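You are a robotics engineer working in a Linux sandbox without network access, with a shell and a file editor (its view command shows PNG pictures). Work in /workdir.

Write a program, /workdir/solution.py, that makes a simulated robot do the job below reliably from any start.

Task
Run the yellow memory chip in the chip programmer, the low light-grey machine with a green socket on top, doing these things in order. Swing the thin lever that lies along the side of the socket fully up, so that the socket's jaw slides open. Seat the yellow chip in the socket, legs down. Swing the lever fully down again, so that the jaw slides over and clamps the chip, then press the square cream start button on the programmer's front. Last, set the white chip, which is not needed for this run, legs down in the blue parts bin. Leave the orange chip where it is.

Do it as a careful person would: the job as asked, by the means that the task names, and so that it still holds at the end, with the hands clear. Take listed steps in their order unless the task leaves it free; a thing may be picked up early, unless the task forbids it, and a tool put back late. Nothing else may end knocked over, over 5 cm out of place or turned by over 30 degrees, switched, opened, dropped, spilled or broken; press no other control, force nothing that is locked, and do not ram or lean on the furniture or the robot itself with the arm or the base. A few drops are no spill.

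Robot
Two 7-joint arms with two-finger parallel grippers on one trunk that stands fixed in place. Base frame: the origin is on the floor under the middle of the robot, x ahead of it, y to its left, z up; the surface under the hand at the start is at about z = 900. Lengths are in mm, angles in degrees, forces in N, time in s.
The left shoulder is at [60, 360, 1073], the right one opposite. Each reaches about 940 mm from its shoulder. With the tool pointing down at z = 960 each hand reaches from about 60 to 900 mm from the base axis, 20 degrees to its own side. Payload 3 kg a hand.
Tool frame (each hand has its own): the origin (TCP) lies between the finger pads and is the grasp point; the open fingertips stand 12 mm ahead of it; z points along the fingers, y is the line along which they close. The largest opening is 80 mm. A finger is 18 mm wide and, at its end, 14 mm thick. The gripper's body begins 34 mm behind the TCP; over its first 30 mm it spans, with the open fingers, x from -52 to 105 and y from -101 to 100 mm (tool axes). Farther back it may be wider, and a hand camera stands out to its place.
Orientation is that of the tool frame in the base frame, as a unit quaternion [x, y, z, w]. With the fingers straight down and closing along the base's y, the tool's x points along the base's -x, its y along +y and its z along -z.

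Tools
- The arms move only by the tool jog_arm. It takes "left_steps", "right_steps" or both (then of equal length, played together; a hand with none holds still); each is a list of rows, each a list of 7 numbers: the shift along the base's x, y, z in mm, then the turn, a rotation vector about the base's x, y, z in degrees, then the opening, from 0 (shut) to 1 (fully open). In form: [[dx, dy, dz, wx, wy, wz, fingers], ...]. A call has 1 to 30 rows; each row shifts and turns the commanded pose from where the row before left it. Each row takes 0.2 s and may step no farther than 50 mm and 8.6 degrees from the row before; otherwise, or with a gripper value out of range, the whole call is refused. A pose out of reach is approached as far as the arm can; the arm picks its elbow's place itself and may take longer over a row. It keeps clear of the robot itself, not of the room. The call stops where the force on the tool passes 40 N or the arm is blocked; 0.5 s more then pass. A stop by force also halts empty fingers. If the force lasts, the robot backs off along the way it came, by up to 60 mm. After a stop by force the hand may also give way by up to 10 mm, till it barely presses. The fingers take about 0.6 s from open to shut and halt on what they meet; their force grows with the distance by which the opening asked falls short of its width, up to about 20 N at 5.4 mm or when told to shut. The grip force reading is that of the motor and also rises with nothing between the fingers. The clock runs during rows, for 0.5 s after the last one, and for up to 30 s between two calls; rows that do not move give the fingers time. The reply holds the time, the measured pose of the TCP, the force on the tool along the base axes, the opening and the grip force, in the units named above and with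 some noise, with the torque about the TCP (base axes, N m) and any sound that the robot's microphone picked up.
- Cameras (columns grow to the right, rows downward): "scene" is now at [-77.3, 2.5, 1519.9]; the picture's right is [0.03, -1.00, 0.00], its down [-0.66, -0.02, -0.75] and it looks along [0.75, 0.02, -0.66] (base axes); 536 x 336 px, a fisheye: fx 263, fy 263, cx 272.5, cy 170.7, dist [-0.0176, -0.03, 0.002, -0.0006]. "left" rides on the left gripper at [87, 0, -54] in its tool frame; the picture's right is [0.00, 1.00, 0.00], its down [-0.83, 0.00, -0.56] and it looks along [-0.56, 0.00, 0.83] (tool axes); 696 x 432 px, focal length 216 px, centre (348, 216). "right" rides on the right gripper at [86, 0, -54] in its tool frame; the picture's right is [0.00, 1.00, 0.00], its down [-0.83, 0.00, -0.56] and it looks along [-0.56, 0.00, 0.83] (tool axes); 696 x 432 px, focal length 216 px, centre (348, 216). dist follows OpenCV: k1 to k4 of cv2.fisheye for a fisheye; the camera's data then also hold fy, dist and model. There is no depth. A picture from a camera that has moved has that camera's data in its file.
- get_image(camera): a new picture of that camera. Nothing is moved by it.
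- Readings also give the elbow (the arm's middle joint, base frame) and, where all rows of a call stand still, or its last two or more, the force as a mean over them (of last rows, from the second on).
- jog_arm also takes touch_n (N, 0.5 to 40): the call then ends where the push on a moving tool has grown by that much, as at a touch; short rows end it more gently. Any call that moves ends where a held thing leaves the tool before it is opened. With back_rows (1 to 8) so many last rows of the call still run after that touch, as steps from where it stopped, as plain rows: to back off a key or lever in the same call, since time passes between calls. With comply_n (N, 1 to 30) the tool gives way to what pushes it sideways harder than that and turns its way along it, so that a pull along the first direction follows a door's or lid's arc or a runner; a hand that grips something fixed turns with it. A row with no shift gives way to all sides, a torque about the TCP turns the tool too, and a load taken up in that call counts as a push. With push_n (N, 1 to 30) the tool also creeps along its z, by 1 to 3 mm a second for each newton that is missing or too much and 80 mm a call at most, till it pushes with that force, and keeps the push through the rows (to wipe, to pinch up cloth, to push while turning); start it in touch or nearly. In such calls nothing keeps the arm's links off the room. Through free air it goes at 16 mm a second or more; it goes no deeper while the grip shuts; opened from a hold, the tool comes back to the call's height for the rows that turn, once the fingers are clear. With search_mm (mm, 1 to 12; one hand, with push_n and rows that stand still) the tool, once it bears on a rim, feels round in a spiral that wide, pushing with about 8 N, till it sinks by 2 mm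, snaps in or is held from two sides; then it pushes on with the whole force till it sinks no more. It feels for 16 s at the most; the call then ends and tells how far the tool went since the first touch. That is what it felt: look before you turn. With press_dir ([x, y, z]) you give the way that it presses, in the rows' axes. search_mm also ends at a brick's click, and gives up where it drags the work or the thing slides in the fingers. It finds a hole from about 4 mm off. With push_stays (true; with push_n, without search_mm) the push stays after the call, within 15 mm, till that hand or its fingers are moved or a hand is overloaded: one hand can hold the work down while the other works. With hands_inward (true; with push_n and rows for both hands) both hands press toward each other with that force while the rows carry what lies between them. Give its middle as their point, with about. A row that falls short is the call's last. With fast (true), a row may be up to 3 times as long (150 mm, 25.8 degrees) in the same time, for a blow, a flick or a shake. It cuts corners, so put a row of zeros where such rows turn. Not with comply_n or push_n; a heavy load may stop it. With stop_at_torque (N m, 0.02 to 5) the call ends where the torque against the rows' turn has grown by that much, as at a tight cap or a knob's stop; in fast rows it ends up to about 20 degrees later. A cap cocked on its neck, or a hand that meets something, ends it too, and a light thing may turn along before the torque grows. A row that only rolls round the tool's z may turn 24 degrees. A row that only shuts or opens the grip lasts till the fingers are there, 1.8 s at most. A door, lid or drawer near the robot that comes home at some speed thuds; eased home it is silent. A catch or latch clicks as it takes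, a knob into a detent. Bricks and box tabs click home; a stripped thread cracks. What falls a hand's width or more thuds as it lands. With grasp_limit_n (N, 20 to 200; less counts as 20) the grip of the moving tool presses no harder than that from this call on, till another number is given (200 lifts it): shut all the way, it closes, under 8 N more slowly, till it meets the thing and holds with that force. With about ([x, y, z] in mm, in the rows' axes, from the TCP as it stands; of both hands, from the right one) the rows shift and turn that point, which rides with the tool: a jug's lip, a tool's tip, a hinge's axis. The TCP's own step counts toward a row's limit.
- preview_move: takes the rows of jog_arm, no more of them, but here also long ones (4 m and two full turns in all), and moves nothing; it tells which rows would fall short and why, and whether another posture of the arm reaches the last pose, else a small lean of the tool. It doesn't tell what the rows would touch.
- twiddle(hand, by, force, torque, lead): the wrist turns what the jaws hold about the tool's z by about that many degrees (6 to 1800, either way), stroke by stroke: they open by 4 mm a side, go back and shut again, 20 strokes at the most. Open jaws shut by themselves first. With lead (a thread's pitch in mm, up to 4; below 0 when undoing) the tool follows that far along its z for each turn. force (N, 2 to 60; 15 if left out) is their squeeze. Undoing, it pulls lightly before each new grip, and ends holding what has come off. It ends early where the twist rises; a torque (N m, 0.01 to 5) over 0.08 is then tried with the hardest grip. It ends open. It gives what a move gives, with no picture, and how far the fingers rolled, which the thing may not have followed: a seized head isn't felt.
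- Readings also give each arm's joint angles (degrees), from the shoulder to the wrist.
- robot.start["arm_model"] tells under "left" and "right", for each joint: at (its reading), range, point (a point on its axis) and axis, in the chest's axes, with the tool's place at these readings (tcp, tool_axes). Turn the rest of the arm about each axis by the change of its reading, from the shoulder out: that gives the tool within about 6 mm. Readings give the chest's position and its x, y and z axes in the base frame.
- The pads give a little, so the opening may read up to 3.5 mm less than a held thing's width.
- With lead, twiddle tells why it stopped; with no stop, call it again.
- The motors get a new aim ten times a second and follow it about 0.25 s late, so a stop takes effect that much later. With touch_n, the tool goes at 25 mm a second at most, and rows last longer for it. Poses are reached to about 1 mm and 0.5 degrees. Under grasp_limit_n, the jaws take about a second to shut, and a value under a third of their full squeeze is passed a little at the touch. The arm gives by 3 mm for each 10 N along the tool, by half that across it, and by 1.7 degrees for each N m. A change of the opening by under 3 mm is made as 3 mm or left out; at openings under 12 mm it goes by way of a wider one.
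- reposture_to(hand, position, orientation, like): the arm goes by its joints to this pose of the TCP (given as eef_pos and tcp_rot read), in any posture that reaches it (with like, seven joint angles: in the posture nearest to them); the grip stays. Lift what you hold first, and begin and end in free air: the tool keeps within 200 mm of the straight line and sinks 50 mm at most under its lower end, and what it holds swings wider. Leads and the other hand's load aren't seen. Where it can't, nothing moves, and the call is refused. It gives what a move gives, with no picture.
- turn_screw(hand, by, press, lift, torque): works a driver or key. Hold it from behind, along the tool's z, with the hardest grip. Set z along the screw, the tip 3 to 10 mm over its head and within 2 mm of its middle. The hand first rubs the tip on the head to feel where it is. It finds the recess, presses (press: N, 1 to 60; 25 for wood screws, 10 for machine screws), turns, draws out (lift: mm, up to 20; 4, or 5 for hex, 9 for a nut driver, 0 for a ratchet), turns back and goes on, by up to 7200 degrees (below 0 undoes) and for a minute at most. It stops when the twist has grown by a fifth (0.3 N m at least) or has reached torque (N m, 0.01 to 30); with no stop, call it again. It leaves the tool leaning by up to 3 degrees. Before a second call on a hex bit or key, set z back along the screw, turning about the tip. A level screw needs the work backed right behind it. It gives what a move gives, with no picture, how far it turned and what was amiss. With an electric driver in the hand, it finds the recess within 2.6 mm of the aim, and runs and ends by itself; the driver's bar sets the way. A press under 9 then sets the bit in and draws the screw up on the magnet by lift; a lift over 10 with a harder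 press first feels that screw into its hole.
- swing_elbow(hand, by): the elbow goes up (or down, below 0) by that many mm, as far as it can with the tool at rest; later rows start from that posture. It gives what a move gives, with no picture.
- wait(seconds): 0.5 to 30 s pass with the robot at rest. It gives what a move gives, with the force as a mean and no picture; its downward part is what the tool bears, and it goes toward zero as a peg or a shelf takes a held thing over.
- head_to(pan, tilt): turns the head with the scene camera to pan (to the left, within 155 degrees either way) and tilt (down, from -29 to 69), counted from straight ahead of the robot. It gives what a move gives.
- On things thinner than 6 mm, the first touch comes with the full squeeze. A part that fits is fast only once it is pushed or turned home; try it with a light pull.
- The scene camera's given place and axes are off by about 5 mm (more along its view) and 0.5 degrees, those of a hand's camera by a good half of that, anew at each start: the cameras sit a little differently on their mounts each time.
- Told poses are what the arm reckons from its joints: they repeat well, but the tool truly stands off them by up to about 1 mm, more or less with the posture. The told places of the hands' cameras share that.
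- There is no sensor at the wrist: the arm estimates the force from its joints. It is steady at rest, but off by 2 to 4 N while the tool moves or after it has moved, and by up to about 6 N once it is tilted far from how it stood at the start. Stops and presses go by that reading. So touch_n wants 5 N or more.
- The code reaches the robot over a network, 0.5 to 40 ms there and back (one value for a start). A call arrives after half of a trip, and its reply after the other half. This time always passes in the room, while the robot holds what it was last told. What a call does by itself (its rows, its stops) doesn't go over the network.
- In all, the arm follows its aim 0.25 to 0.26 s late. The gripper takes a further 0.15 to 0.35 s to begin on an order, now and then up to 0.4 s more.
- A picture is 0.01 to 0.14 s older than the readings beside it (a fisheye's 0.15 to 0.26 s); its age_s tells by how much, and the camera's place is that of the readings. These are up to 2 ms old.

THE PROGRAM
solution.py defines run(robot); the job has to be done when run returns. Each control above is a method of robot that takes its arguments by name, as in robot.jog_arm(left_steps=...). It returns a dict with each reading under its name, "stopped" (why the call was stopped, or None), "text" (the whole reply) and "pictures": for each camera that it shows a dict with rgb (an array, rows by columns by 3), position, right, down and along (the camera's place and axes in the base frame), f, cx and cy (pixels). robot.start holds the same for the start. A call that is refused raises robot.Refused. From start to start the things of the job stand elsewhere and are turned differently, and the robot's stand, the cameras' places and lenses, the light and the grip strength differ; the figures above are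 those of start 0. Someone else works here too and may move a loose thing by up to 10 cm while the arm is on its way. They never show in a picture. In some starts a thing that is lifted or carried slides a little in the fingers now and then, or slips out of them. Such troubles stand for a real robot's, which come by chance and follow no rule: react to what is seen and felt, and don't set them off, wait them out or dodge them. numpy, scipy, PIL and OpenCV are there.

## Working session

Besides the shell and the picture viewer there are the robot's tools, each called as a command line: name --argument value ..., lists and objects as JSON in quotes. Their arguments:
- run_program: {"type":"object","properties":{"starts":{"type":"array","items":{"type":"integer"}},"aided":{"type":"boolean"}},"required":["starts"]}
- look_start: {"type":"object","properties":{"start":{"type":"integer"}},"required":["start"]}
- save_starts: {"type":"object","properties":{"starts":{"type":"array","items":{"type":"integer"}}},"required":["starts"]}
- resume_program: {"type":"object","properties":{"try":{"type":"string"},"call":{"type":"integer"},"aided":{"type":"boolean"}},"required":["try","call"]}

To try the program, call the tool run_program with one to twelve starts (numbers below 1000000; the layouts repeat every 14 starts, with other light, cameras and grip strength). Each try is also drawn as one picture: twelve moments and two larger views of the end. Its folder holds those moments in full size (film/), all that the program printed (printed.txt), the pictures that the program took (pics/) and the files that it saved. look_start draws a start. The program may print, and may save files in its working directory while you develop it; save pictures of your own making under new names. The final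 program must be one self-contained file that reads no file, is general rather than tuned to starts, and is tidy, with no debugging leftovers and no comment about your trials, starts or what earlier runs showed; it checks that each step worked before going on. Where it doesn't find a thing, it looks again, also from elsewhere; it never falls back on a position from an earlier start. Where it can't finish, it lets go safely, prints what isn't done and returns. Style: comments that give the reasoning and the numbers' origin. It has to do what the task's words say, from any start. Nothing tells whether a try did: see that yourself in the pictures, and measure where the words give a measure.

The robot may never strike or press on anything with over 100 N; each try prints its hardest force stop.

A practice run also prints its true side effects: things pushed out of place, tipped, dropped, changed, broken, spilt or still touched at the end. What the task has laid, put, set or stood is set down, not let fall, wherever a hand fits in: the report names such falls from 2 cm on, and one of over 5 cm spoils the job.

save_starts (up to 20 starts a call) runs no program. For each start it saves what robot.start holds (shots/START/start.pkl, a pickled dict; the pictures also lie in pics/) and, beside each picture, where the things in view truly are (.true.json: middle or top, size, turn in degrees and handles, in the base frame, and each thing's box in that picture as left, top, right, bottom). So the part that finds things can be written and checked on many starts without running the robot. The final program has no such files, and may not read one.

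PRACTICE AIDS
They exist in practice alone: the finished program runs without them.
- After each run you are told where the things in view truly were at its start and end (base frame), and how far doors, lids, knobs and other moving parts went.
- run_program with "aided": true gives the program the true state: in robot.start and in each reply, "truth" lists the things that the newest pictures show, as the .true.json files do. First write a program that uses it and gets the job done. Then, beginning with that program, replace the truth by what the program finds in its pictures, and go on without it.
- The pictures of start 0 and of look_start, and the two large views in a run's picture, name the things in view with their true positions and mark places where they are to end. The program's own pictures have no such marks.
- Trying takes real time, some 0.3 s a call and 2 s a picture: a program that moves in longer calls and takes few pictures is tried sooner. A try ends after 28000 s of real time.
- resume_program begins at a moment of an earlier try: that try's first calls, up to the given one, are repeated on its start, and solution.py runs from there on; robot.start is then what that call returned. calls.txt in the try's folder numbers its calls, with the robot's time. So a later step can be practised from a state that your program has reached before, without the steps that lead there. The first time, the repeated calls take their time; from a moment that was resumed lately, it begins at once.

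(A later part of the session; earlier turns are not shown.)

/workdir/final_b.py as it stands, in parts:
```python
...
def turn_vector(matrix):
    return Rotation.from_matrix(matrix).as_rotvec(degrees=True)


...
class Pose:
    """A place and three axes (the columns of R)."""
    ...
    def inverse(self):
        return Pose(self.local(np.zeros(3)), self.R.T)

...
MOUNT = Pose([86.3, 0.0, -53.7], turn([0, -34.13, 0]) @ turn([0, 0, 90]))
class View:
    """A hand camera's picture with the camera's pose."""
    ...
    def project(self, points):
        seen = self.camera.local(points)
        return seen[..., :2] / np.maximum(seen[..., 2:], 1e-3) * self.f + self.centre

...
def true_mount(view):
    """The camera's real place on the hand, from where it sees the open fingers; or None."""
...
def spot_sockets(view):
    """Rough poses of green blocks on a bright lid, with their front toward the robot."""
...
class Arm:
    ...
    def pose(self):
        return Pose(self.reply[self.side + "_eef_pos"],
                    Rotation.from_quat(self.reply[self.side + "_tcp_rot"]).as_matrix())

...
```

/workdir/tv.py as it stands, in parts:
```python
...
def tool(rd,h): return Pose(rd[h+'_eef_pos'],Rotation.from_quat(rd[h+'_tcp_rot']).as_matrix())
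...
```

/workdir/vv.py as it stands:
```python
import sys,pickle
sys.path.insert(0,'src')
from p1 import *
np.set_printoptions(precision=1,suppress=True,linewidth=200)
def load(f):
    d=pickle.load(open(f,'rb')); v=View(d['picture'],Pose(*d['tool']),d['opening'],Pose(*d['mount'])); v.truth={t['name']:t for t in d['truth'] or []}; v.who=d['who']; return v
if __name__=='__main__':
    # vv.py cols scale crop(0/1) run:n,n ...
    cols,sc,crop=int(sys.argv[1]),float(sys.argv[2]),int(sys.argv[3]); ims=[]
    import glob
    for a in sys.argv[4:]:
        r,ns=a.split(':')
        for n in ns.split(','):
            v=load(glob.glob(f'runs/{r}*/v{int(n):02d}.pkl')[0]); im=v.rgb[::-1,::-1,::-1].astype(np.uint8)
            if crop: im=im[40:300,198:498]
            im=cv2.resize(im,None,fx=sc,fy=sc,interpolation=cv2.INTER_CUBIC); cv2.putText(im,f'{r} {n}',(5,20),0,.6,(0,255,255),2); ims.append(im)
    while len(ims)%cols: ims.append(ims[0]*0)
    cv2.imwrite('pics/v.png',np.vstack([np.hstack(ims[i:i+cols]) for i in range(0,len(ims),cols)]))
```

run_program --starts '[4112,5237,6358,7479,8600,9721,10842,11963,13084,14205,15326,16447]' --aided false

```text
start 4112: the program ran to its end; ended at 216 s after 156 calls; force stops 0; side effects: none; picture: runs/023_start4112/film.png
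truly, at the start (base frame, mm): boot memory chip middle [311.0, -298.0, 905.0], turned 79.0 degrees; chip socket top [707.0, -707.0, 964.0], turned -135.0 degrees; chip programmer start button middle [610.0, -700.0, 933.0], slid to -0.0 (shut 0.0, open 3.0); blank memory chip middle [622.0, -14.0, 905.0], turned -45.0 degrees; parts bin top [514.0, -272.0, 904.0], turned 41.0 degrees; test memory chip middle [584.0, -378.0, 905.0], turned -135.0 degrees; air nozzle middle [308.0, -781.0, 913.0], turned -135.0 degrees; rechargeable cell middle [226.0, -727.0, 907.0], turned -135.0 degrees; cell charger start button middle [490.0, -841.0, 933.0], slid to -0.0 (shut 0.0, open 3.0); chip eraser start button middle [719.0, -498.0, 933.0], slid to -0.0 (shut 0.0, open 3.0); socket jaw middle [714.0, -713.0, 967.0], slid to 4.3 (shut 0.0, open 4.0); air nozzle middle [273.0, -817.0, 913.0], turned -135.0 degrees; cell charger middle [570.0, -852.0, 934.0], turned -45.0 degrees; chip programmer middle [718.0, -717.0, 937.0], turned -45.0 degrees; eraser drawer middle [805.0, -500.0, 973.0], slid to 0.0 (shut 0.0, open 115.0); resistor substrate middle [760.0, -287.0, 909.0], turned -135.0 degrees
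truly, at the end (base frame, mm): chip socket top [706.0, -708.0, 964.0], turned -134.0 degrees; blank memory chip middle [515.0, -270.0, 909.0], turned -106.0 degrees; parts bin top [514.0, -272.0, 904.0], turned 41.0 degrees; test memory chip middle [584.0, -378.0, 905.0], turned -135.0 degrees; resistor substrate middle [760.0, -287.0, 909.0], turned -135.0 degrees; chip eraser start button middle [719.0, -498.0, 933.0], slid to -0.0 (shut 0.0, open 3.0); resistor substrate middle [805.0, -242.0, 909.0], turned -135.0 degrees; black work tray top [827.0, -219.0, 903.0], turned -135.0 degrees; eraser drawer middle [805.0, -500.0, 973.0], slid to 0.0 (shut 0.0, open 115.0); resistor substrate middle [850.0, -196.0, 909.0], turned -135.0 degrees; resistance tester start button middle [871.0, -346.0, 933.0], slid to -0.0 (shut 0.0, open 3.0); chip eraser middle [835.0, -530.0, 967.0], turned -45.0 degrees
truly, parts that move: chip programmer start button slides from 0 (shut) to 3 (open) mm: -0 at the start, -0 to 3 on the way, -0 at the end; cell charger start button slides from 0 (shut) to 3 (open) mm: -0 at the start, -0 to -0 on the way, -0 at the end; chip eraser start button slides from 0 (shut) to 3 (open) mm: -0 at the start, -0 to -0 on the way, -0 at the end; socket jaw slides from 0 (shut) to 4 (open) mm: 4.3 at the start, -0 to 4.3 on the way, 4.3 at the end; eraser drawer slides from 0 (shut) to 115 (open) mm: 0 at the start, 0 to 0 on the way, 0 at the end; socket lever turns from 0 (shut) to 85 (open) degrees: 85 at the start, -0 to 85 on the way, 84.9 at the end; resistance tester start button slides from 0 (shut) to 3 (open) mm: -0 at the start, -0 to -0 on the way, -0 at the end; probe arm turns from 0 (shut) to 95 (open) degrees: 95 at the start, 95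 to 95 on the way, 95 at the end

start 5237: the program ran to its end; ended at 164 s after 120 calls; force stops 0; side effects: none; picture: runs/023_start5237/film.png
truly, at the start (base frame, mm): socket lever middle [696.0, -682.0, 972.0], turned to 85.0 degrees (shut 0.0, open 85.0); boot memory chip middle [354.0, -283.0, 905.0], turned -135.0 degrees; chip socket top [743.0, -671.0, 964.0], turned -135.0 degrees; chip programmer start button middle [645.0, -664.0, 933.0], slid to -0.0 (shut 0.0, open 3.0); blank memory chip middle [638.0, 20.0, 905.0], turned -55.0 degrees; parts bin top [593.0, -176.0, 904.0], turned 32.0 degrees; rechargeable cell middle [261.0, -692.0, 907.0], turned -135.0 degrees; rechargeable cell middle [288.0, -718.0, 907.0], turned -135.0 degrees; test memory chip middle [619.0, -343.0, 905.0], turned -135.0 degrees; air nozzle middle [343.0, -746.0, 913.0], turned -135.0 degrees
truly, at the end (base frame, mm): socket lever middle [695.0, -685.0, 972.0], turned to 84.9 degrees (shut 0.0, open 85.0); boot memory chip middle [741.0, -672.0, 969.0], turned -134.0 degrees; chip socket top [742.0, -674.0, 964.0], turned -134.0 degrees; chip programmer start button middle [644.0, -669.0, 933.0], slid to -0.0 (shut 0.0, open 3.0); blank memory chip middle [593.0, -176.0, 909.0], turned -114.0 degrees; parts bin top [593.0, -176.0, 904.0], turned 32.0 degrees; test memory chip middle [619.0, -343.0, 905.0], turned -135.0 degrees; resistor substrate middle [795.0, -251.0, 909.0], turned -135.0 degrees; resistor substrate middle [840.0, -206.0, 909.0], turned -135.0 degrees; black work tray top [863.0, -184.0, 903.0], turned -135.0 degrees; resistor substrate middle [885.0, -161.0, 909.0], turned -135.0 degrees; chip eraser start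 button middle [755.0, -463.0, 933.0], slid to -0.0 (shut 0.0, open 3.0); resistance tester start button middle [907.0, -311.0, 933.0], slid to -0.0 (shut 0.0, open 3.0); resistor substrate middle [931.0, -116.0, 909.0], turned -135.0 degrees; eraser drawer middle [840.0, -465.0, 973.0], slid to 0.0 (shut 0.0, open 115.0)
truly, parts that move: socket lever turns from 0 (shut) to 85 (open) degrees: 85 at the start, 0 to 85 on the way, 84.9 at the end; chip programmer start button slides from 0 (shut) to 3 (open) mm: -0 at the start, -0 to 3 on the way, -0 at the end; socket jaw slides from 0 (shut) to 4 (open) mm: 4.3 at the start, 0 to 4.3 on the way, 4.3 at the end; chip eraser start button slides from 0 (shut) to 3 (open) mm: -0 at the start, -0 to -0 on the way, -0 at the end; eraser drawer slides from 0 (shut) to 115 (open) mm: 0 at the start, 0 to 0 on the way, 0 at the end; cell charger start button slides from 0 (shut) to 3 (open) mm: -0 at the start, -0 to -0 on the way, -0 at the end; resistance tester start button slides from 0 (shut) to 3 (open) mm: -0 at the start, -0 to -0 on the way, -0 at the end; trim stage start button slides from 0 (shut) to 3 (open) mm: -0 at the start, -0 to -0 on the way, -0 at the end

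start 6358: the program ran to its end; ended at 177 s after 124 calls; force stops 0; side effects: none; picture: runs/023_start6358/film.png
truly, at the start (base frame, mm): socket lever middle [696.0, -682.0, 972.0], turned to 85.0 degrees (shut 0.0, open 85.0); boot memory chip middle [340.0, -277.0, 905.0], turned -18.0 degrees; chip socket top [743.0, -671.0, 964.0], turned -135.0 degrees; chip programmer start button middle [645.0, -664.0, 933.0], slid to -0.0 (shut 0.0, open 3.0); blank memory chip middle [665.0, 33.0, 905.0], turned -124.0 degrees; parts bin top [523.0, -173.0, 904.0], turned 166.0 degrees; rechargeable cell middle [261.0, -692.0, 907.0], turned -135.0 degrees; rechargeable cell middle [288.0, -718.0, 907.0], turned -135.0 degrees; air nozzle middle [343.0, -746.0, 913.0], turned -135.0 degrees; air nozzle middle [308.0, -781.0, 913.0], turned -135.0 degrees; test memory chip middle [619.0, -343.0, 905.0], turned -135.0 degrees
truly, at the end (base frame, mm): socket lever middle [696.0, -684.0, 972.0], turned to 84.9 degrees (shut 0.0, open 85.0); boot memory chip middle [742.0, -671.0, 969.0], turned -134.0 degrees; chip socket top [743.0, -673.0, 964.0], turned -134.0 degrees; chip programmer start button middle [645.0, -668.0, 933.0], slid to -0.0 (shut 0.0, open 3.0); blank memory chip middle [525.0, -172.0, 909.0], turned -48.0 degrees; parts bin top [523.0, -173.0, 904.0], turned 166.0 degrees; test memory chip middle [619.0, -343.0, 905.0], turned -135.0 degrees; resistor substrate middle [795.0, -251.0, 909.0], turned -135.0 degrees; resistor substrate middle [840.0, -206.0, 909.0], turned -135.0 degrees; black work tray top [863.0, -184.0, 903.0], turned -135.0 degrees; chip eraser start button middle [755.0, -463.0, 933.0], slid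 to -0.0 (shut 0.0, open 3.0); resistor substrate middle [885.0, -161.0, 909.0], turned -135.0 degrees
truly, parts that move: socket lever turns from 0 (shut) to 85 (open) degrees: 85 at the start, 0 to 85 on the way, 84.9 at the end; chip programmer start button slides from 0 (shut) to 3 (open) mm: -0 at the start, -0 to 3 on the way, -0 at the end; socket jaw slides from 0 (shut) to 4 (open) mm: 4.3 at the start, 0 to 4.3 on the way, 4.3 at the end; chip eraser start button slides from 0 (shut) to 3 (open) mm: -0 at the start, -0 to -0 on the way, -0 at the end; eraser drawer slides from 0 (shut) to 115 (open) mm: 0 at the start, 0 to 0 on the way, 0 at the end; cell charger start button slides from 0 (shut) to 3 (open) mm: -0 at the start, -0 to -0 on the way, -0 at the end; trim stage start button slides from 0 (shut) to 3 (open) mm: -0 at the start, -0 to -0 on the way, -0 at the end; resistance tester start button slides from 0 (shut) to 3 (open) mm: -0 at the start, -0 to -0 on the way, -0 at the end

start 7479: the program ran to its end; ended at 174 s after 122 calls; force stops 0; side effects: none; picture: runs/023_start7479/film.png
truly, at the start (base frame, mm): socket lever middle [696.0, -682.0, 972.0], turned to 85.0 degrees (shut 0.0, open 85.0); boot memory chip middle [354.0, -283.0, 905.0], turned -135.0 degrees; chip socket top [743.0, -671.0, 964.0], turned -135.0 degrees; chip programmer start button middle [645.0, -664.0, 933.0], slid to -0.0 (shut 0.0, open 3.0); blank memory chip middle [658.0, 21.0, 905.0], turned -45.0 degrees; parts bin top [617.0, -164.0, 904.0], turned -126.0 degrees; circuit board middle [209.0, -802.0, 905.0], turned -135.0 degrees; rechargeable cell middle [261.0, -692.0, 907.0], turned -135.0 degrees; rechargeable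 cell middle [288.0, -718.0, 907.0], turned -135.0 degrees; air nozzle middle [308.0, -781.0, 913.0], turned -135.0 degrees; air nozzle middle [343.0, -746.0, 913.0], turned -135.0 degrees; ultrasonic bath start button middle [313.0, -905.0, 933.0], slid to -0.0 (shut 0.0, open 3.0); flux brush middle [283.0, -877.0, 905.0], turned -135.0 degrees; sponge middle [110.0, -951.0, 916.0]; bath cup middle [418.0, -926.0, 1001.0], turned -45.0 degrees; ultrasonic bath middle [418.0, -926.0, 954.0], turned -45.0 degrees
truly, at the end (base frame, mm): socket lever middle [695.0, -683.0, 972.0], turned to 84.9 degrees (shut 0.0, open 85.0); boot memory chip middle [741.0, -671.0, 969.0], turned -134.0 degrees; chip socket top [742.0, -673.0, 964.0], turned -134.0 degrees; chip programmer start button middle [645.0, -666.0, 933.0], slid to -0.0 (shut 0.0, open 3.0); blank memory chip middle [614.0, -163.0, 909.0], turned -92.0 degrees; parts bin top [617.0, -164.0, 904.0], turned -126.0 degrees; test memory chip middle [619.0, -343.0, 905.0], turned -135.0 degrees; resistor substrate middle [795.0, -251.0, 909.0], turned -135.0 degrees; resistor substrate middle [840.0, -206.0, 909.0], turned -135.0 degrees; black work tray top [863.0, -184.0, 903.0], turned -135.0 degrees; resistor substrate middle [885.0, -161.0, 909.0], turned -135.0 degrees; resistance tester start button middle [907.0, -311.0, 933.0], slid to -0.0 (shut 0.0, open 3.0); chip eraser start button middle [755.0, -463.0, 933.0], slid to -0.0 (shut 0.0, open 3.0); resistor substrate middle [931.0, -116.0, 909.0], turned -135.0 degrees; eraser drawer middle [840.0, -465.0, 973.0], slid to 0.0 (shut 0.0, open 115.0)
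truly, parts that move: socket lever turns from 0 (shut) to 85 (open) degrees: 85 at the start, -0 to 85 on the way, 84.9 at the end; chip programmer start button slides from 0 (shut) to 3 (open) mm: -0 at the start, -0 to 3 on the way, -0 at the end; ultrasonic bath start button slides from 0 (shut) to 3 (open) mm: -0 at the start, -0 to -0 on the way, -0 at the end; socket jaw slides from 0 (shut) to 4 (open) mm: 4.3 at the start, -0 to 4.3 on the way, 4.3 at the end; chip eraser start button slides from 0 (shut) to 3 (open) mm: -0 at the start, -0 to -0 on the way, -0 at the end; eraser drawer slides from 0 (shut) to 115 (open) mm: 0 at the start, 0 to 0 on the way, 0 at the end; cell charger start button slides from 0 (shut) to 3 (open) mm: -0 at the start, -0 to -0 on the way, -0 at the end; resistance tester start button slides from 0 (shut) to 3 (open) mm: -0 at the start, -0 to -0 on the way, -0 at the end

start 8600: the program ran to its end; ended at 166 s after 120 calls; force stops 0; side effects: none; picture: runs/023_start8600/film.png
truly, at the start (base frame, mm): socket lever middle [696.0, -682.0, 972.0], turned to 85.0 degrees (shut 0.0, open 85.0); boot memory chip middle [354.0, -283.0, 905.0], turned -135.0 degrees; chip socket top [743.0, -671.0, 964.0], turned -135.0 degrees; chip programmer start button middle [645.0, -664.0, 933.0], slid to -0.0 (shut 0.0, open 3.0); blank memory chip middle [651.0, 38.0, 905.0], turned 8.0 degrees; parts bin top [595.0, -138.0, 904.0], turned -88.0 degrees; rechargeable cell middle [261.0, -692.0, 907.0], turned -135.0 degrees; rechargeable cell middle [288.0, -718.0, 907.0], turned -135.0 degrees; air nozzle middle [343.0, -746.0, 913.0], turned -135.0 degrees; air nozzle middle [308.0, -781.0, 913.0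], turned -135.0 degrees; circuit board middle [209.0, -802.0, 905.0], turned -135.0 degrees; cell charger start button middle [525.0, -806.0, 933.0], slid to -0.0 (shut 0.0, open 3.0); test memory chip middle [619.0, -343.0, 905.0], turned -135.0 degrees
truly, at the end (base frame, mm): socket lever middle [696.0, -685.0, 972.0], turned to 84.9 degrees (shut 0.0, open 85.0); boot memory chip middle [741.0, -673.0, 969.0], turned -134.0 degrees; chip socket top [743.0, -674.0, 964.0], turned -134.0 degrees; chip programmer start button middle [645.0, -669.0, 933.0], slid to -0.0 (shut 0.0, open 3.0); blank memory chip middle [595.0, -141.0, 909.0], turned -54.0 degrees; parts bin top [595.0, -138.0, 904.0], turned -88.0 degrees; test memory chip middle [619.0, -343.0, 905.0], turned -135.0 degrees; resistor substrate middle [795.0, -251.0, 909.0], turned -135.0 degrees; resistor substrate middle [840.0, -206.0, 909.0], turned -135.0 degrees; black work tray top [863.0, -184.0, 903.0], turned -135.0 degrees; resistor substrate middle [885.0, -161.0, 909.0], turned -135.0 degrees; resistor substrate middle [931.0, -116.0, 909.0], turned -135.0 degrees; resistance tester start button middle [907.0, -311.0, 933.0], slid to -0.0 (shut 0.0, open 3.0); chip eraser start button middle [755.0, -463.0, 933.0], slid to -0.0 (shut 0.0, open 3.0); eraser drawer middle [840.0, -465.0, 973.0], slid to 0.0 (shut 0.0, open 115.0)
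truly, parts that move: socket lever turns from 0 (shut) to 85 (open) degrees: 85 at the start, -0 to 85 on the way, 84.9 at the end; chip programmer start button slides from 0 (shut) to 3 (open) mm: -0 at the start, -0 to 3 on the way, -0 at the end; cell charger start button slides from 0 (shut) to 3 (open) mm: -0 at the start, -0 to -0 on the way, -0 at the end; socket jaw slides from 0 (shut) to 4 (open) mm: 4.3 at the start, -0 to 4.3 on the way, 4.3 at the end; chip eraser start button slides from 0 (shut) to 3 (open) mm: -0 at the start, -0 to -0 on the way, -0 at the end; eraser drawer slides from 0 (shut) to 115 (open) mm: 0 at the start, 0 to 0 on the way, 0 at the end; resistance tester start button slides from 0 (shut) to 3 (open) mm: -0 at the start, -0 to -0 on the way, -0 at the end; trim stage start button slides from 0 (shut) to 3 (open) mm: -0 at the start, -0 to -0 on the way, -0 at the end

start 9721: the program ran to its end; ended at 166 s after 122 calls; force stops 0; side effects: none; picture: runs/023_start9721/film.png
truly, at the start (base frame, mm): socket lever middle [696.0, -682.0, 972.0], turned to 85.0 degrees (shut 0.0, open 85.0); boot memory chip middle [354.0, -283.0, 905.0], turned -135.0 degrees; chip socket top [743.0, -671.0, 964.0], turned -135.0 degrees; chip programmer start button middle [645.0, -664.0, 933.0], slid to -0.0 (shut 0.0, open 3.0); blank memory chip middle [648.0, 28.0, 905.0], turned -1.0 degrees; parts bin top [590.0, -109.0, 904.0], turned 154.0 degrees; circuit board middle [209.0, -802.0, 905.0], turned -135.0 degrees; rechargeable cell middle [261.0, -692.0, 907.0], turned -135.0 degrees; rechargeable cell middle [288.0, -718.0, 907.0], turned -135.0 degrees; air nozzle middle [308.0, -781.0, 913.0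], turned -135.0 degrees; air nozzle middle [343.0, -746.0, 913.0], turned -135.0 degrees; flux brush middle [283.0, -877.0, 905.0], turned -135.0 degrees; ultrasonic bath start button middle [313.0, -905.0, 933.0], slid to -0.0 (shut 0.0, open 3.0); sponge middle [110.0, -951.0, 916.0]; bath cup middle [418.0, -926.0, 1001.0], turned -45.0 degrees; ultrasonic bath middle [418.0, -926.0, 954.0], turned -45.0 degrees
truly, at the end (base frame, mm): boot memory chip middle [741.0, -671.0, 969.0], turned -134.0 degrees; chip socket top [743.0, -673.0, 964.0], turned -134.0 degrees; blank memory chip middle [591.0, -110.0, 909.0], turned 8.0 degrees; parts bin top [590.0, -109.0, 904.0], turned 154.0 degrees; test memory chip middle [619.0, -343.0, 905.0], turned -135.0 degrees; resistor substrate middle [795.0, -251.0, 909.0], turned -135.0 degrees; resistor substrate middle [840.0, -206.0, 909.0], turned -135.0 degrees; black work tray top [863.0, -184.0, 903.0], turned -135.0 degrees; resistor substrate middle [885.0, -161.0, 909.0], turned -135.0 degrees; resistor substrate middle [931.0, -116.0, 909.0], turned -135.0 degrees; resistance tester start button middle [907.0, -311.0, 933.0], slid to -0.0 (shut 0.0, open 3.0); chip eraser start button middle [755.0, -463.0, 933.0], slid to -0.0 (shut 0.0, open 3.0)
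truly, parts that move: socket lever turns from 0 (shut) to 85 (open) degrees: 85 at the start, 0 to 85 on the way, 84.9 at the end; chip programmer start button slides from 0 (shut) to 3 (open) mm: -0 at the start, -0 to 3 on the way, -0 at the end; ultrasonic bath start button slides from 0 (shut) to 3 (open) mm: -0 at the start, -0 to -0 on the way, -0 at the end; socket jaw slides from 0 (shut) to 4 (open) mm: 4.3 at the start, 0 to 4.3 on the way, 4.3 at the end; chip eraser start button slides from 0 (shut) to 3 (open) mm: -0 at the start, -0 to -0 on the way, -0 at the end; eraser drawer slides from 0 (shut) to 115 (open) mm: 0 at the start, 0 to 0 on the way, 0 at the end; cell charger start button slides from 0 (shut) to 3 (open) mm: -0 at the start, -0 to -0 on the way, -0 at the end; resistance tester start button slides from 0 (shut) to 3 (open) mm: -0 at the start, -0 to -0 on the way, -0 at the end

start 10842: the program ran to its end; ended at 174 s after 122 calls; force stops 0; side effects: none; picture: runs/023_start10842/film.png
truly, at the start (base frame, mm): socket lever middle [695.0, -682.0, 972.0], turned to 85.0 degrees (shut 0.0, open 85.0); boot memory chip middle [354.0, -288.0, 905.0], turned 96.0 degrees; chip socket top [742.0, -672.0, 964.0], turned -135.0 degrees; chip programmer start button middle [645.0, -665.0, 933.0], slid to -0.0 (shut 0.0, open 3.0); blank memory chip middle [671.0, 30.0, 905.0], turned 147.0 degrees; parts bin top [619.0, -123.0, 904.0], turned -149.0 degrees; circuit board middle [209.0, -803.0, 905.0], turned -135.0 degrees; rechargeable cell middle [261.0, -692.0, 907.0], turned -135.0 degrees; rechargeable cell middle [288.0, -718.0, 907.0], turned -135.0 degrees; air nozzle middle [308.0, -781.0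, 913.0], turned -135.0 degrees; air nozzle middle [343.0, -746.0, 913.0], turned -135.0 degrees; ultrasonic bath start button middle [312.0, -905.0, 933.0], slid to -0.0 (shut 0.0, open 3.0); flux brush middle [283.0, -877.0, 905.0], turned -135.0 degrees; sponge middle [110.0, -951.0, 916.0]; bath cup middle [417.0, -926.0, 1001.0], turned -45.0 degrees; ultrasonic bath middle [417.0, -926.0, 954.0], turned -45.0 degrees
truly, at the end (base frame, mm): blank memory chip middle [619.0, -127.0, 909.0], turned 176.0 degrees; parts bin top [619.0, -123.0, 904.0], turned -149.0 degrees; resistor substrate middle [795.0, -252.0, 909.0], turned -135.0 degrees; test memory chip middle [619.0, -343.0, 905.0], turned -135.0 degrees; resistor substrate middle [840.0, -206.0, 909.0], turned -135.0 degrees; black work tray top [863.0, -184.0, 903.0], turned -135.0 degrees; resistor substrate middle [885.0, -161.0, 909.0], turned -135.0 degrees; resistor substrate middle [931.0, -116.0, 909.0], turned -135.0 degrees; resistance tester start button middle [906.0, -311.0, 933.0], slid to -0.0 (shut 0.0, open 3.0); chip eraser start button middle [754.0, -463.0, 933.0], slid to -0.0 (shut 0.0, open 3.0); eraser drawer middle [840.0, -465.0, 973.0], slid to 0.0 (shut 0.0, open 115.0); trim stage start button middle [1009.0, -53.0, 933.0], slid to -0.0 (shut 0.0, open 3.0)
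truly, parts that move: socket lever turns from 0 (shut) to 85 (open) degrees: 85 at the start, 0 to 85 on the way, 84.9 at the end; chip programmer start button slides from 0 (shut) to 3 (open) mm: -0 at the start, -0 to 3 on the way, -0 at the end; ultrasonic bath start button slides from 0 (shut) to 3 (open) mm: -0 at the start, -0 to -0 on the way, -0 at the end; socket jaw slides from 0 (shut) to 4 (open) mm: 4.3 at the start, 0 to 4.3 on the way, 4.3 at the end; chip eraser start button slides from 0 (shut) to 3 (open) mm: -0 at the start, -0 to -0 on the way, -0 at the end; eraser drawer slides from 0 (shut) to 115 (open) mm: 0 at the start, 0 to 0 on the way, 0 at the end; cell charger start button slides from 0 (shut) to 3 (open) mm: -0 at the start, -0 to -0 on the way, -0 at the end; probe arm turns from 0 (shut) to 95 (open) degrees: 95 at the start, 95 to 95 on the way, 95 at the end

start 11963: the program ran to its end; ended at 164 s after 120 calls; force stops 0; side effects: none; picture: runs/023_start11963/film.png
truly, at the start (base frame, mm): socket lever middle [696.0, -682.0, 972.0], turned to 85.0 degrees (shut 0.0, open 85.0); boot memory chip middle [354.0, -283.0, 905.0], turned -135.0 degrees; chip socket top [743.0, -671.0, 964.0], turned -135.0 degrees; chip programmer start button middle [645.0, -664.0, 933.0], slid to -0.0 (shut 0.0, open 3.0); blank memory chip middle [652.0, 6.0, 905.0], turned 11.0 degrees; parts bin top [517.0, -227.0, 904.0], turned -81.0 degrees; rechargeable cell middle [261.0, -692.0, 907.0], turned -135.0 degrees; rechargeable cell middle [288.0, -718.0, 907.0], turned -135.0 degrees; air nozzle middle [343.0, -746.0, 913.0], turned -135.0 degrees; air nozzle middle [308.0, -781.0, 913.0], turned -135.0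 degrees; test memory chip middle [619.0, -343.0, 905.0], turned -135.0 degrees; cell charger start button middle [525.0, -806.0, 933.0], slid to -0.0 (shut 0.0, open 3.0)
truly, at the end (base frame, mm): boot memory chip middle [741.0, -672.0, 969.0], turned -134.0 degrees; chip socket top [743.0, -673.0, 964.0], turned -134.0 degrees; blank memory chip middle [518.0, -226.0, 909.0], turned -26.0 degrees; parts bin top [517.0, -227.0, 904.0], turned -81.0 degrees; test memory chip middle [619.0, -343.0, 905.0], turned -135.0 degrees; resistor substrate middle [795.0, -251.0, 909.0], turned -135.0 degrees; chip eraser start button middle [755.0, -463.0, 933.0], slid to -0.0 (shut 0.0, open 3.0); resistor substrate middle [840.0, -206.0, 909.0], turned -135.0 degrees; black work tray top [863.0, -184.0, 903.0], turned -135.0 degrees; eraser drawer middle [840.0, -465.0, 973.0], slid to 0.0 (shut 0.0, open 115.0); resistor substrate middle [885.0, -161.0, 909.0], turned -135.0 degrees; resistance tester start button middle [907.0, -311.0, 933.0], slid to -0.0 (shut 0.0, open 3.0)
truly, parts that move: socket lever turns from 0 (shut) to 85 (open) degrees: 85 at the start, -0 to 85 on the way, 84.9 at the end; chip programmer start button slides from 0 (shut) to 3 (open) mm: -0 at the start, -0 to 3 on the way, -0 at the end; cell charger start button slides from 0 (shut) to 3 (open) mm: -0 at the start, -0 to -0 on the way, -0 at the end; socket jaw slides from 0 (shut) to 4 (open) mm: 4.3 at the start, -0 to 4.3 on the way, 4.3 at the end; chip eraser start button slides from 0 (shut) to 3 (open) mm: -0 at the start, -0 to -0 on the way, -0 at the end; eraser drawer slides from 0 (shut) to 115 (open) mm: 0 at the start, 0 to 0 on the way, 0 at the end; resistance tester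 start button slides from 0 (shut) to 3 (open) mm: -0 at the start, -0 to -0 on the way, -0 at the end; trim stage start button slides from 0 (shut) to 3 (open) mm: -0 at the start, -0 to -0 on the way, -0 at the end

start 13084: the program ran to its end; ended at 166 s after 121 calls; force stops 0; side effects: none; picture: runs/023_start13084/film.png
truly, at the start (base frame, mm): boot memory chip middle [354.0, -283.0, 905.0], turned -135.0 degrees; chip socket top [742.0, -672.0, 964.0], turned -135.0 degrees; chip programmer start button middle [645.0, -665.0, 933.0], slid to -0.0 (shut 0.0, open 3.0); blank memory chip middle [682.0, 21.0, 905.0], turned 2.0 degrees; parts bin top [637.0, -127.0, 904.0], turned -137.0 degrees; rechargeable cell middle [261.0, -692.0, 907.0], turned -135.0 degrees; rechargeable cell middle [288.0, -718.0, 907.0], turned -135.0 degrees; air nozzle middle [343.0, -746.0, 913.0], turned -135.0 degrees; air nozzle middle [308.0, -781.0, 913.0], turned -135.0 degrees; resistor substrate middle [795.0, -252.0, 909.0], turned -135.0 degrees; test memory chip middle [619.0, -343.0, 905.0], turned -135.0 degrees; resistor substrate middle [840.0, -206.0, 909.0], turned -135.0 degrees; black work tray top [863.0, -184.0, 903.0], turned -135.0 degrees; resistor substrate middle [885.0, -161.0, 909.0], turned -135.0 degrees; circuit board middle [209.0, -803.0, 905.0], turned -135.0 degrees
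truly, at the end (base frame, mm): blank memory chip middle [639.0, -128.0, 909.0], turned 9.0 degrees; parts bin top [637.0, -127.0, 904.0], turned -137.0 degrees; resistor substrate middle [795.0, -252.0, 909.0], turned -135.0 degrees; resistor substrate middle [840.0, -206.0, 909.0], turned -135.0 degrees; test memory chip middle [619.0, -343.0, 905.0], turned -135.0 degrees; black work tray top [863.0, -184.0, 903.0], turned -135.0 degrees; resistor substrate middle [885.0, -161.0, 909.0], turned -135.0 degrees; resistor substrate middle [931.0, -116.0, 909.0], turned -135.0 degrees; resistance tester start button middle [906.0, -311.0, 933.0], slid to -0.0 (shut 0.0, open 3.0); chip eraser start button middle [754.0, -463.0, 933.0], slid to -0.0 (shut 0.0, open 3.0); eraser drawer middle [840.0, -465.0, 973.0], slid to 0.0 (shut 0.0, open 115.0); trim stage start button middle [1009.0, -53.0, 933.0], slid to -0.0 (shut 0.0, open 3.0)
truly, parts that move: chip programmer start button slides from 0 (shut) to 3 (open) mm: -0 at the start, -0 to 3 on the way, -0 at the end; socket jaw slides from 0 (shut) to 4 (open) mm: 4.3 at the start, 0 to 4.3 on the way, 4.3 at the end; chip eraser start button slides from 0 (shut) to 3 (open) mm: -0 at the start, -0 to -0 on the way, -0 at the end; eraser drawer slides from 0 (shut) to 115 (open) mm: 0 at the start, 0 to 0 on the way, 0 at the end; cell charger start button slides from 0 (shut) to 3 (open) mm: -0 at the start, -0 to -0 on the way, -0 at the end; socket lever turns from 0 (shut) to 85 (open) degrees: 85 at the start, 0 to 85 on the way, 84.9 at the end; probe arm turns from 0 (shut) to 95 (open) degrees: 95 at the start, 95 to 95 on the way, 95 at the end; trim stage start button slides from 0 (shut) to 3 (open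) mm: -0 at the start, -0 to -0 on the way, -0 at the end

start 14205: the program ran to its end; ended at 204 s after 145 calls; force stops 0; side effects: none; picture: runs/023_start14205/film.png
truly, at the start (base frame, mm): socket lever middle [696.0, -682.0, 972.0], turned to 85.0 degrees (shut 0.0, open 85.0); boot memory chip middle [368.0, -270.0, 905.0], turned 75.0 degrees; chip socket top [743.0, -671.0, 964.0], turned -135.0 degrees; chip programmer start button middle [645.0, -664.0, 933.0], slid to -0.0 (shut 0.0, open 3.0); blank memory chip middle [682.0, 19.0, 905.0], turned -116.0 degrees; parts bin top [540.0, -204.0, 904.0], turned -27.0 degrees; circuit board middle [209.0, -802.0, 905.0], turned -135.0 degrees; rechargeable cell middle [261.0, -692.0, 907.0], turned -135.0 degrees; rechargeable cell middle [288.0, -718.0, 907.0], turned -135.0 degrees; air nozzle middle [308.0, -781.0, 913.0], turned -135.0 degrees; air nozzle middle [343.0, -746.0, 913.0], turned -135.0 degrees; ultrasonic bath start button middle [313.0, -905.0, 933.0], slid to -0.0 (shut 0.0, open 3.0); flux brush middle [283.0, -877.0, 905.0], turned -135.0 degrees; sponge middle [110.0, -951.0, 916.0]; bath cup middle [418.0, -926.0, 1001.0], turned -45.0 degrees; ultrasonic bath middle [418.0, -926.0, 954.0], turned -45.0 degrees
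truly, at the end (base frame, mm): socket lever middle [695.0, -685.0, 972.0], turned to 84.9 degrees (shut 0.0, open 85.0); boot memory chip middle [741.0, -672.0, 969.0], turned -134.0 degrees; chip socket top [742.0, -673.0, 964.0], turned -134.0 degrees; chip programmer start button middle [645.0, -668.0, 933.0], slid to -0.0 (shut 0.0, open 3.0); blank memory chip middle [539.0, -205.0, 909.0], turned -61.0 degrees; parts bin top [540.0, -204.0, 904.0], turned -27.0 degrees; test memory chip middle [619.0, -343.0, 905.0], turned -135.0 degrees; resistor substrate middle [795.0, -251.0, 909.0], turned -135.0 degrees; resistor substrate middle [840.0, -206.0, 909.0], turned -135.0 degrees; chip eraser start button middle [755.0, -463.0, 933.0], slid to -0.0 (shut 0.0, open 3.0); black work tray top [863.0, -184.0, 903.0], turned -135.0 degrees; resistor substrate middle [885.0, -161.0, 909.0], turned -135.0 degrees; eraser drawer middle [840.0, -465.0, 973.0], slid to 0.0 (shut 0.0, open 115.0); resistance tester start button middle [907.0, -311.0, 933.0], slid to -0.0 (shut 0.0, open 3.0)
truly, parts that move: socket lever turns from 0 (shut) to 85 (open) degrees: 85 at the start, -0 to 85 on the way, 84.9 at the end; chip programmer start button slides from 0 (shut) to 3 (open) mm: -0 at the start, -0 to 3 on the way, -0 at the end; ultrasonic bath start button slides from 0 (shut) to 3 (open) mm: -0 at the start, -0 to -0 on the way, -0 at the end; socket jaw slides from 0 (shut) to 4 (open) mm: 4.3 at the start, -0 to 4.3 on the way, 4.3 at the end; chip eraser start button slides from 0 (shut) to 3 (open) mm: -0 at the start, -0 to -0 on the way, -0 at the end; eraser drawer slides from 0 (shut) to 115 (open) mm: 0 at the start, 0 to 0 on the way, 0 at the end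; cell charger start button slides from 0 (shut) to 3 (open) mm: -0 at the start, -0 to -0 on the way, -0 at the end; resistance tester start button slides from 0 (shut) to 3 (open) mm: -0 at the start, -0 to -0 on the way, -0 at the end

start 15326: the program ran to its end; ended at 202 s after 145 calls; force stops 0; side effects: none; picture: runs/023_start15326/film.png
truly, at the start (base frame, mm): socket lever middle [660.0, -717.0, 972.0], turned to 85.0 degrees (shut 0.0, open 85.0); boot memory chip middle [311.0, -298.0, 905.0], turned 79.0 degrees; chip socket top [707.0, -707.0, 964.0], turned -135.0 degrees; chip programmer start button middle [610.0, -700.0, 933.0], slid to -0.0 (shut 0.0, open 3.0); blank memory chip middle [622.0, -14.0, 905.0], turned -45.0 degrees; parts bin top [514.0, -272.0, 904.0], turned 41.0 degrees; rechargeable cell middle [226.0, -727.0, 907.0], turned -135.0 degrees; rechargeable cell middle [253.0, -754.0, 907.0], turned -135.0 degrees; circuit board middle [174.0, -838.0, 905.0], turned -135.0 degrees; air nozzle middle [273.0, -817.0, 913.0], turned -135.0 degrees; air nozzle middle [308.0, -781.0, 913.0], turned -135.0 degrees; ultrasonic bath start button middle [277.0, -940.0, 933.0], slid to -0.0 (shut 0.0, open 3.0); flux brush middle [248.0, -912.0, 905.0], turned -135.0 degrees; bath cup middle [382.0, -962.0, 1001.0], turned -45.0 degrees; ultrasonic bath middle [382.0, -962.0, 954.0], turned -45.0 degrees; sponge middle [75.0, -986.0, 916.0]
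truly, at the end (base frame, mm): boot memory chip middle [705.0, -706.0, 969.0], turned -135.0 degrees; chip socket top [707.0, -707.0, 964.0], turned -135.0 degrees; blank memory chip middle [512.0, -271.0, 909.0], turned -106.0 degrees; parts bin top [514.0, -272.0, 904.0], turned 41.0 degrees; test memory chip middle [584.0, -378.0, 905.0], turned -135.0 degrees; resistor substrate middle [760.0, -287.0, 909.0], turned -135.0 degrees; chip eraser start button middle [719.0, -498.0, 933.0], slid to -0.0 (shut 0.0, open 3.0); resistor substrate middle [805.0, -242.0, 909.0], turned -135.0 degrees; black work tray top [827.0, -219.0, 903.0], turned -135.0 degrees; eraser drawer middle [805.0, -500.0, 973.0], slid to 0.0 (shut 0.0, open 115.0); resistor substrate middle [850.0, -196.0, 909.0], turned -135.0 degrees; resistance tester start button middle [871.0, -346.0, 933.0], slid to -0.0 (shut 0.0, open 3.0); chip eraser middle [835.0, -530.0, 967.0], turned -45.0 degrees
truly, parts that move: socket lever turns from 0 (shut) to 85 (open) degrees: 85 at the start, -0 to 85 on the way, 84.9 at the end; chip programmer start button slides from 0 (shut) to 3 (open) mm: -0 at the start, -0 to 3 on the way, -0 at the end; ultrasonic bath start button slides from 0 (shut) to 3 (open) mm: -0 at the start, -0 to -0 on the way, -0 at the end; socket jaw slides from 0 (shut) to 4 (open) mm: 4.3 at the start, -0 to 4.3 on the way, 4.3 at the end; chip eraser start button slides from 0 (shut) to 3 (open) mm: -0 at the start, -0 to -0 on the way, -0 at the end; eraser drawer slides from 0 (shut) to 115 (open) mm: 0 at the start, 0 to 0 on the way, 0 at the end; cell charger start button slides from 0 (shut) to 3 (open) mm: -0 at the start, -0 to -0 on the way, -0 at the end; probe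 arm turns from 0 (shut) to 95 (open) degrees: 95 at the start, 95 to 95 on the way, 95 at the end

start 16447: the program crashed; ended at 14 s after 10 calls; force stops 0; side effects: none; picture: runs/023_start16447/film.png
truly, at the start (base frame, mm): socket lever middle [660.0, -717.0, 972.0], turned to 85.0 degrees (shut 0.0, open 85.0); boot memory chip middle [313.0, -296.0, 905.0], turned -140.0 degrees; chip socket top [707.0, -707.0, 964.0], turned -135.0 degrees; chip programmer start button middle [610.0, -700.0, 933.0], slid to -0.0 (shut 0.0, open 3.0); blank memory chip middle [622.0, -14.0, 905.0], turned -45.0 degrees; parts bin top [463.0, -314.0, 904.0], turned 56.0 degrees; test memory chip middle [584.0, -378.0, 905.0], turned -135.0 degrees; chip eraser start button middle [719.0, -498.0, 933.0], slid to -0.0 (shut 0.0, open 3.0); air nozzle middle [308.0, -781.0, 913.0], turned -135.0 degrees; resistor substrate middle [760.0, -287.0, 909.0], turned -135.0 degrees; socket jaw middle [714.0, -713.0, 967.0], slid to 4.3 (shut 0.0, open 4.0); resistor substrate middle [805.0, -242.0, 909.0], turned -135.0 degrees; cell charger start button middle [490.0, -841.0, 933.0], slid to -0.0 (shut 0.0, open 3.0); eraser drawer middle [805.0, -500.0, 973.0], slid to 0.0 (shut 0.0, open 115.0)
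truly, at the end (base frame, mm): boot memory chip middle [313.0, -296.0, 905.0], turned -140.0 degrees; chip socket top [707.0, -707.0, 964.0], turned -135.0 degrees; blank memory chip middle [622.0, -14.0, 905.0], turned -45.0 degrees; parts bin top [463.0, -314.0, 904.0], turned 56.0 degrees; resistor substrate middle [760.0, -287.0, 909.0], turned -135.0 degrees; test memory chip middle [584.0, -378.0, 905.0], turned -135.0 degrees; resistor substrate middle [805.0, -242.0, 909.0], turned -135.0 degrees; black work tray top [827.0, -219.0, 903.0], turned -135.0 degrees; resistor substrate middle [850.0, -196.0, 909.0], turned -135.0 degrees
truly, parts that move: socket lever turns from 0 (shut) to 85 (open) degrees: 85 at the start, 85 to 85 on the way, 85 at the end; chip programmer start button slides from 0 (shut) to 3 (open) mm: -0 at the start, -0 to -0 on the way, -0 at the end; chip eraser start button slides from 0 (shut) to 3 (open) mm: -0 at the start, -0 to -0 on the way, -0 at the end; socket jaw slides from 0 (shut) to 4 (open) mm: 4.3 at the start, 4.3 to 4.3 on the way, 4.3 at the end; cell charger start button slides from 0 (shut) to 3 (open) mm: -0 at the start, -0 to -0 on the way, -0 at the end; eraser drawer slides from 0 (shut) to 115 (open) mm: 0 at the start, 0 to 0 on the way, 0 at the end
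Traceback (most recent call last):
  File "solution.py", line 1177, in run
    part()
    ~~~~^^
  File "solution.py", line 1160, in run
    self.get_ready()
    ~~~~~~~~~~~~~~^^
  File "solution.py", line 1151, in get_ready
    self.find_socket()
    ~~~~~~~~~~~~~~~~^^
  File "solution.py", line 756, in find_socket
    self.socket = self.find(spot_sockets, measure, self.socket and self.socket.p)
                  ~~~~~~~~~^^^^^^^^^^^^^^^^^^^^^^^^^^^^^^^^^^^^^^^^^^^^^^^^^^^^^^
  File "solution.py", line 737, in find
    if np.linalg.norm((sighting.pose.p - view.tool.p)[:2]) > 220:
                                         ^^^^^^^^^
AttributeError: 'NoneType' object has no attribute 'tool'
```

```bash
cd /workdir && for d in runs/023_start*; do echo "== $d: $(head -c 200 $d/printed.txt)"; done; cat runs/023_start16447/calls.txt; ls runs/023_start16447/pics; cat runs/023_start16447/pics/000_right.json; python - <<'EOF'
import glob,cv2,numpy as np
fs=sorted(glob.glob('runs/023_start16447/pics/*_right.png')+glob.glob('runs/023_start16447/pics/*_left.png'))
ims=[cv2.putText(cv2.imread(f)[::-1,::-1].copy(),f.split('/')[-1],(5,20),0,.6,(0,255,255),2) for f in fs]
while len(ims)%2: ims.append(ims[0]*0)
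cv2.imwrite('pics/v.png',np.vstack([np.hstack(ims[i:i+2]) for i in range(0,len(ims),2)]))
EOF
```

```text
== runs/023_start10842: 
== runs/023_start11963: 
== runs/023_start13084: 
== runs/023_start14205: 
== runs/023_start15326: 
== runs/023_start16447: Traceback (most recent call last):
  File "<frozen runpy>", line 203, in _run_module_as_main
  File "<frozen runpy>", line 88, in _run_code
    
== runs/023_start4112: 
== runs/023_start5237: 
== runs/023_start6358: 
== runs/023_start7479: 
== runs/023_start8600: 
== runs/023_start9721: 
1 4.7 s jog_arm
2 6.7 s jog_arm
3 7.7 s wait
4 7.7 s get_image
5 9.9 s jog_arm
6 10.9 s wait
7 10.9 s get_image
8 13.1 s jog_arm
9 14.1 s wait
10 14.1 s get_image
000_left.json
000_left.png
000_right.json
000_right.png
000_scene.json
000_scene.png
005_right.json
005_right.png
008_right.json
008_right.png
012_right.json
012_right.png
{"position": [335.4, -497.1, 1255.1], "right": [-0.0007, 1.0, 0.0001], "down": [0.8271, 0.0006, 0.562], "along": [0.562, 0.0004, -0.8271], "f": 216.0, "cx": 348.0, "cy": 216.0, "age_s": 0.085}
```

View /workdir/pics/v.png

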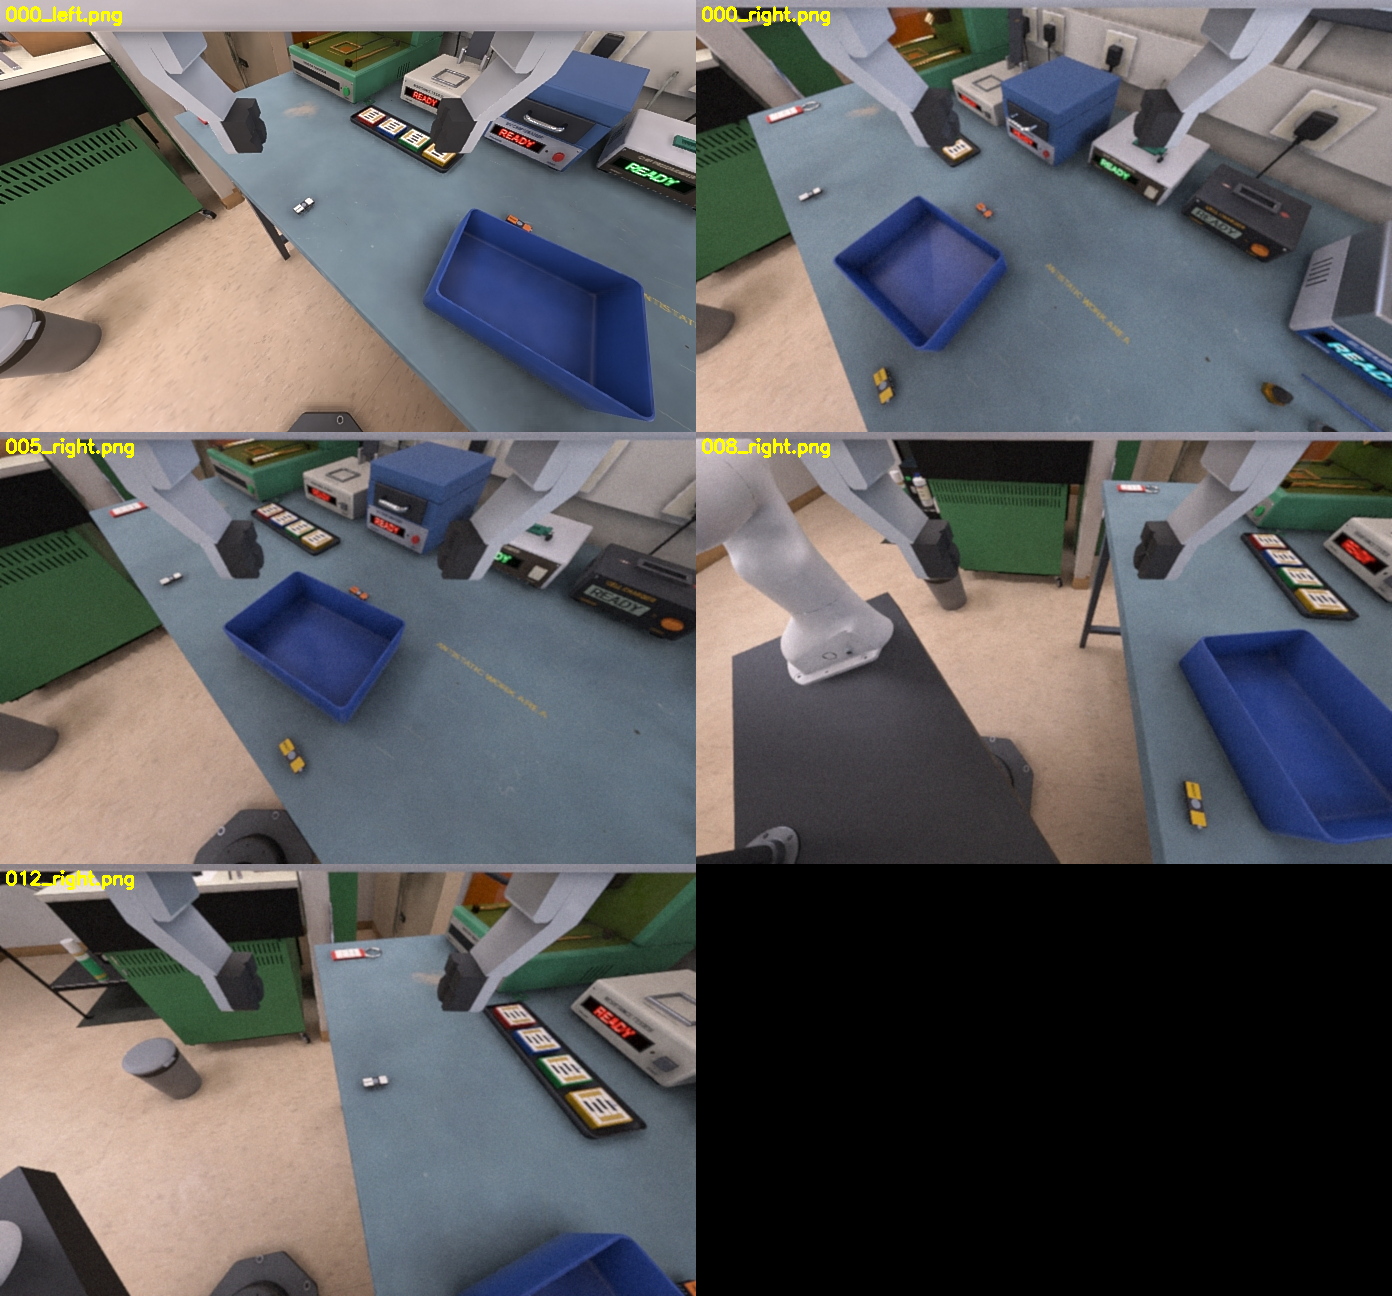

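```bash
cd /workdir && cat > t12.py <<'EOF'
import sys,json,glob
from vv import *
def loadpic(f,mount=MOUNT):
    j=json.load(open(f[:-3]+'json')); j['rgb']=cv2.imread(f)[...,::-1]
    cam=Pose(j['position'],np.array([j['right'],j['down'],j['along']]).T)
    U,_,Vt=np.linalg.svd(cam.R); cam.R=U@Vt
    return View(j,cam@MOUNT.inverse(),80.0,mount)
if __name__=='__main__':
    fs=sorted(glob.glob(sys.argv[1]+'/pics/*_right.png'))
    m=true_mount(loadpic(fs[0])); print('mount',m and (m.p-MOUNT.p, turn_vector(m.R@MOUNT.R.T)))
    for f in fs:
        v=loadpic(f,m or MOUNT); mm=true_mount(loadpic(f))
        print(f,v.tool.p,mm and mm.p-MOUNT.p,[(round(float(s.score),2),s.pose.p,431-v.project(s.pose.p)[1],695-v.project(s.pose.p)[0]) for s in spot_sockets(v)])
EOF
python t12.py runs/023_start16447
```

```text
mount (array([-3.4,  1.1,  4.8]), array([ 0.1, -0. , -0.1]))
runs/023_start16447/pics/000_right.png [ 421.8 -497.  1201.5] [-3.4  1.1  4.8] []
runs/023_start16447/pics/005_right.png [ 360.9 -361.2 1130.5] [-3.4  1.1  4.8] []
runs/023_start16447/pics/008_right.png [ 254.  -130.9 1129.6] [-3.4  1.1  4.9] [(0.7, array([803.6, 207.6, 969. ]), np.float64(42.24710301223104), np.float64(425.71961184741775))]
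runs/023_start16447/pics/012_right.png [ 520.3  -38.9 1129.7] [-3.3  1.1  4.9] [(0.68, array([879.6, 224. , 969. ]), np.float64(68.6408373827511), np.float64(343.7328859250778)), (0.61, array([ 904. , -127.4,  969. ]), np.float64(115.96110548598756), np.float64(520.0204491594048))]
```

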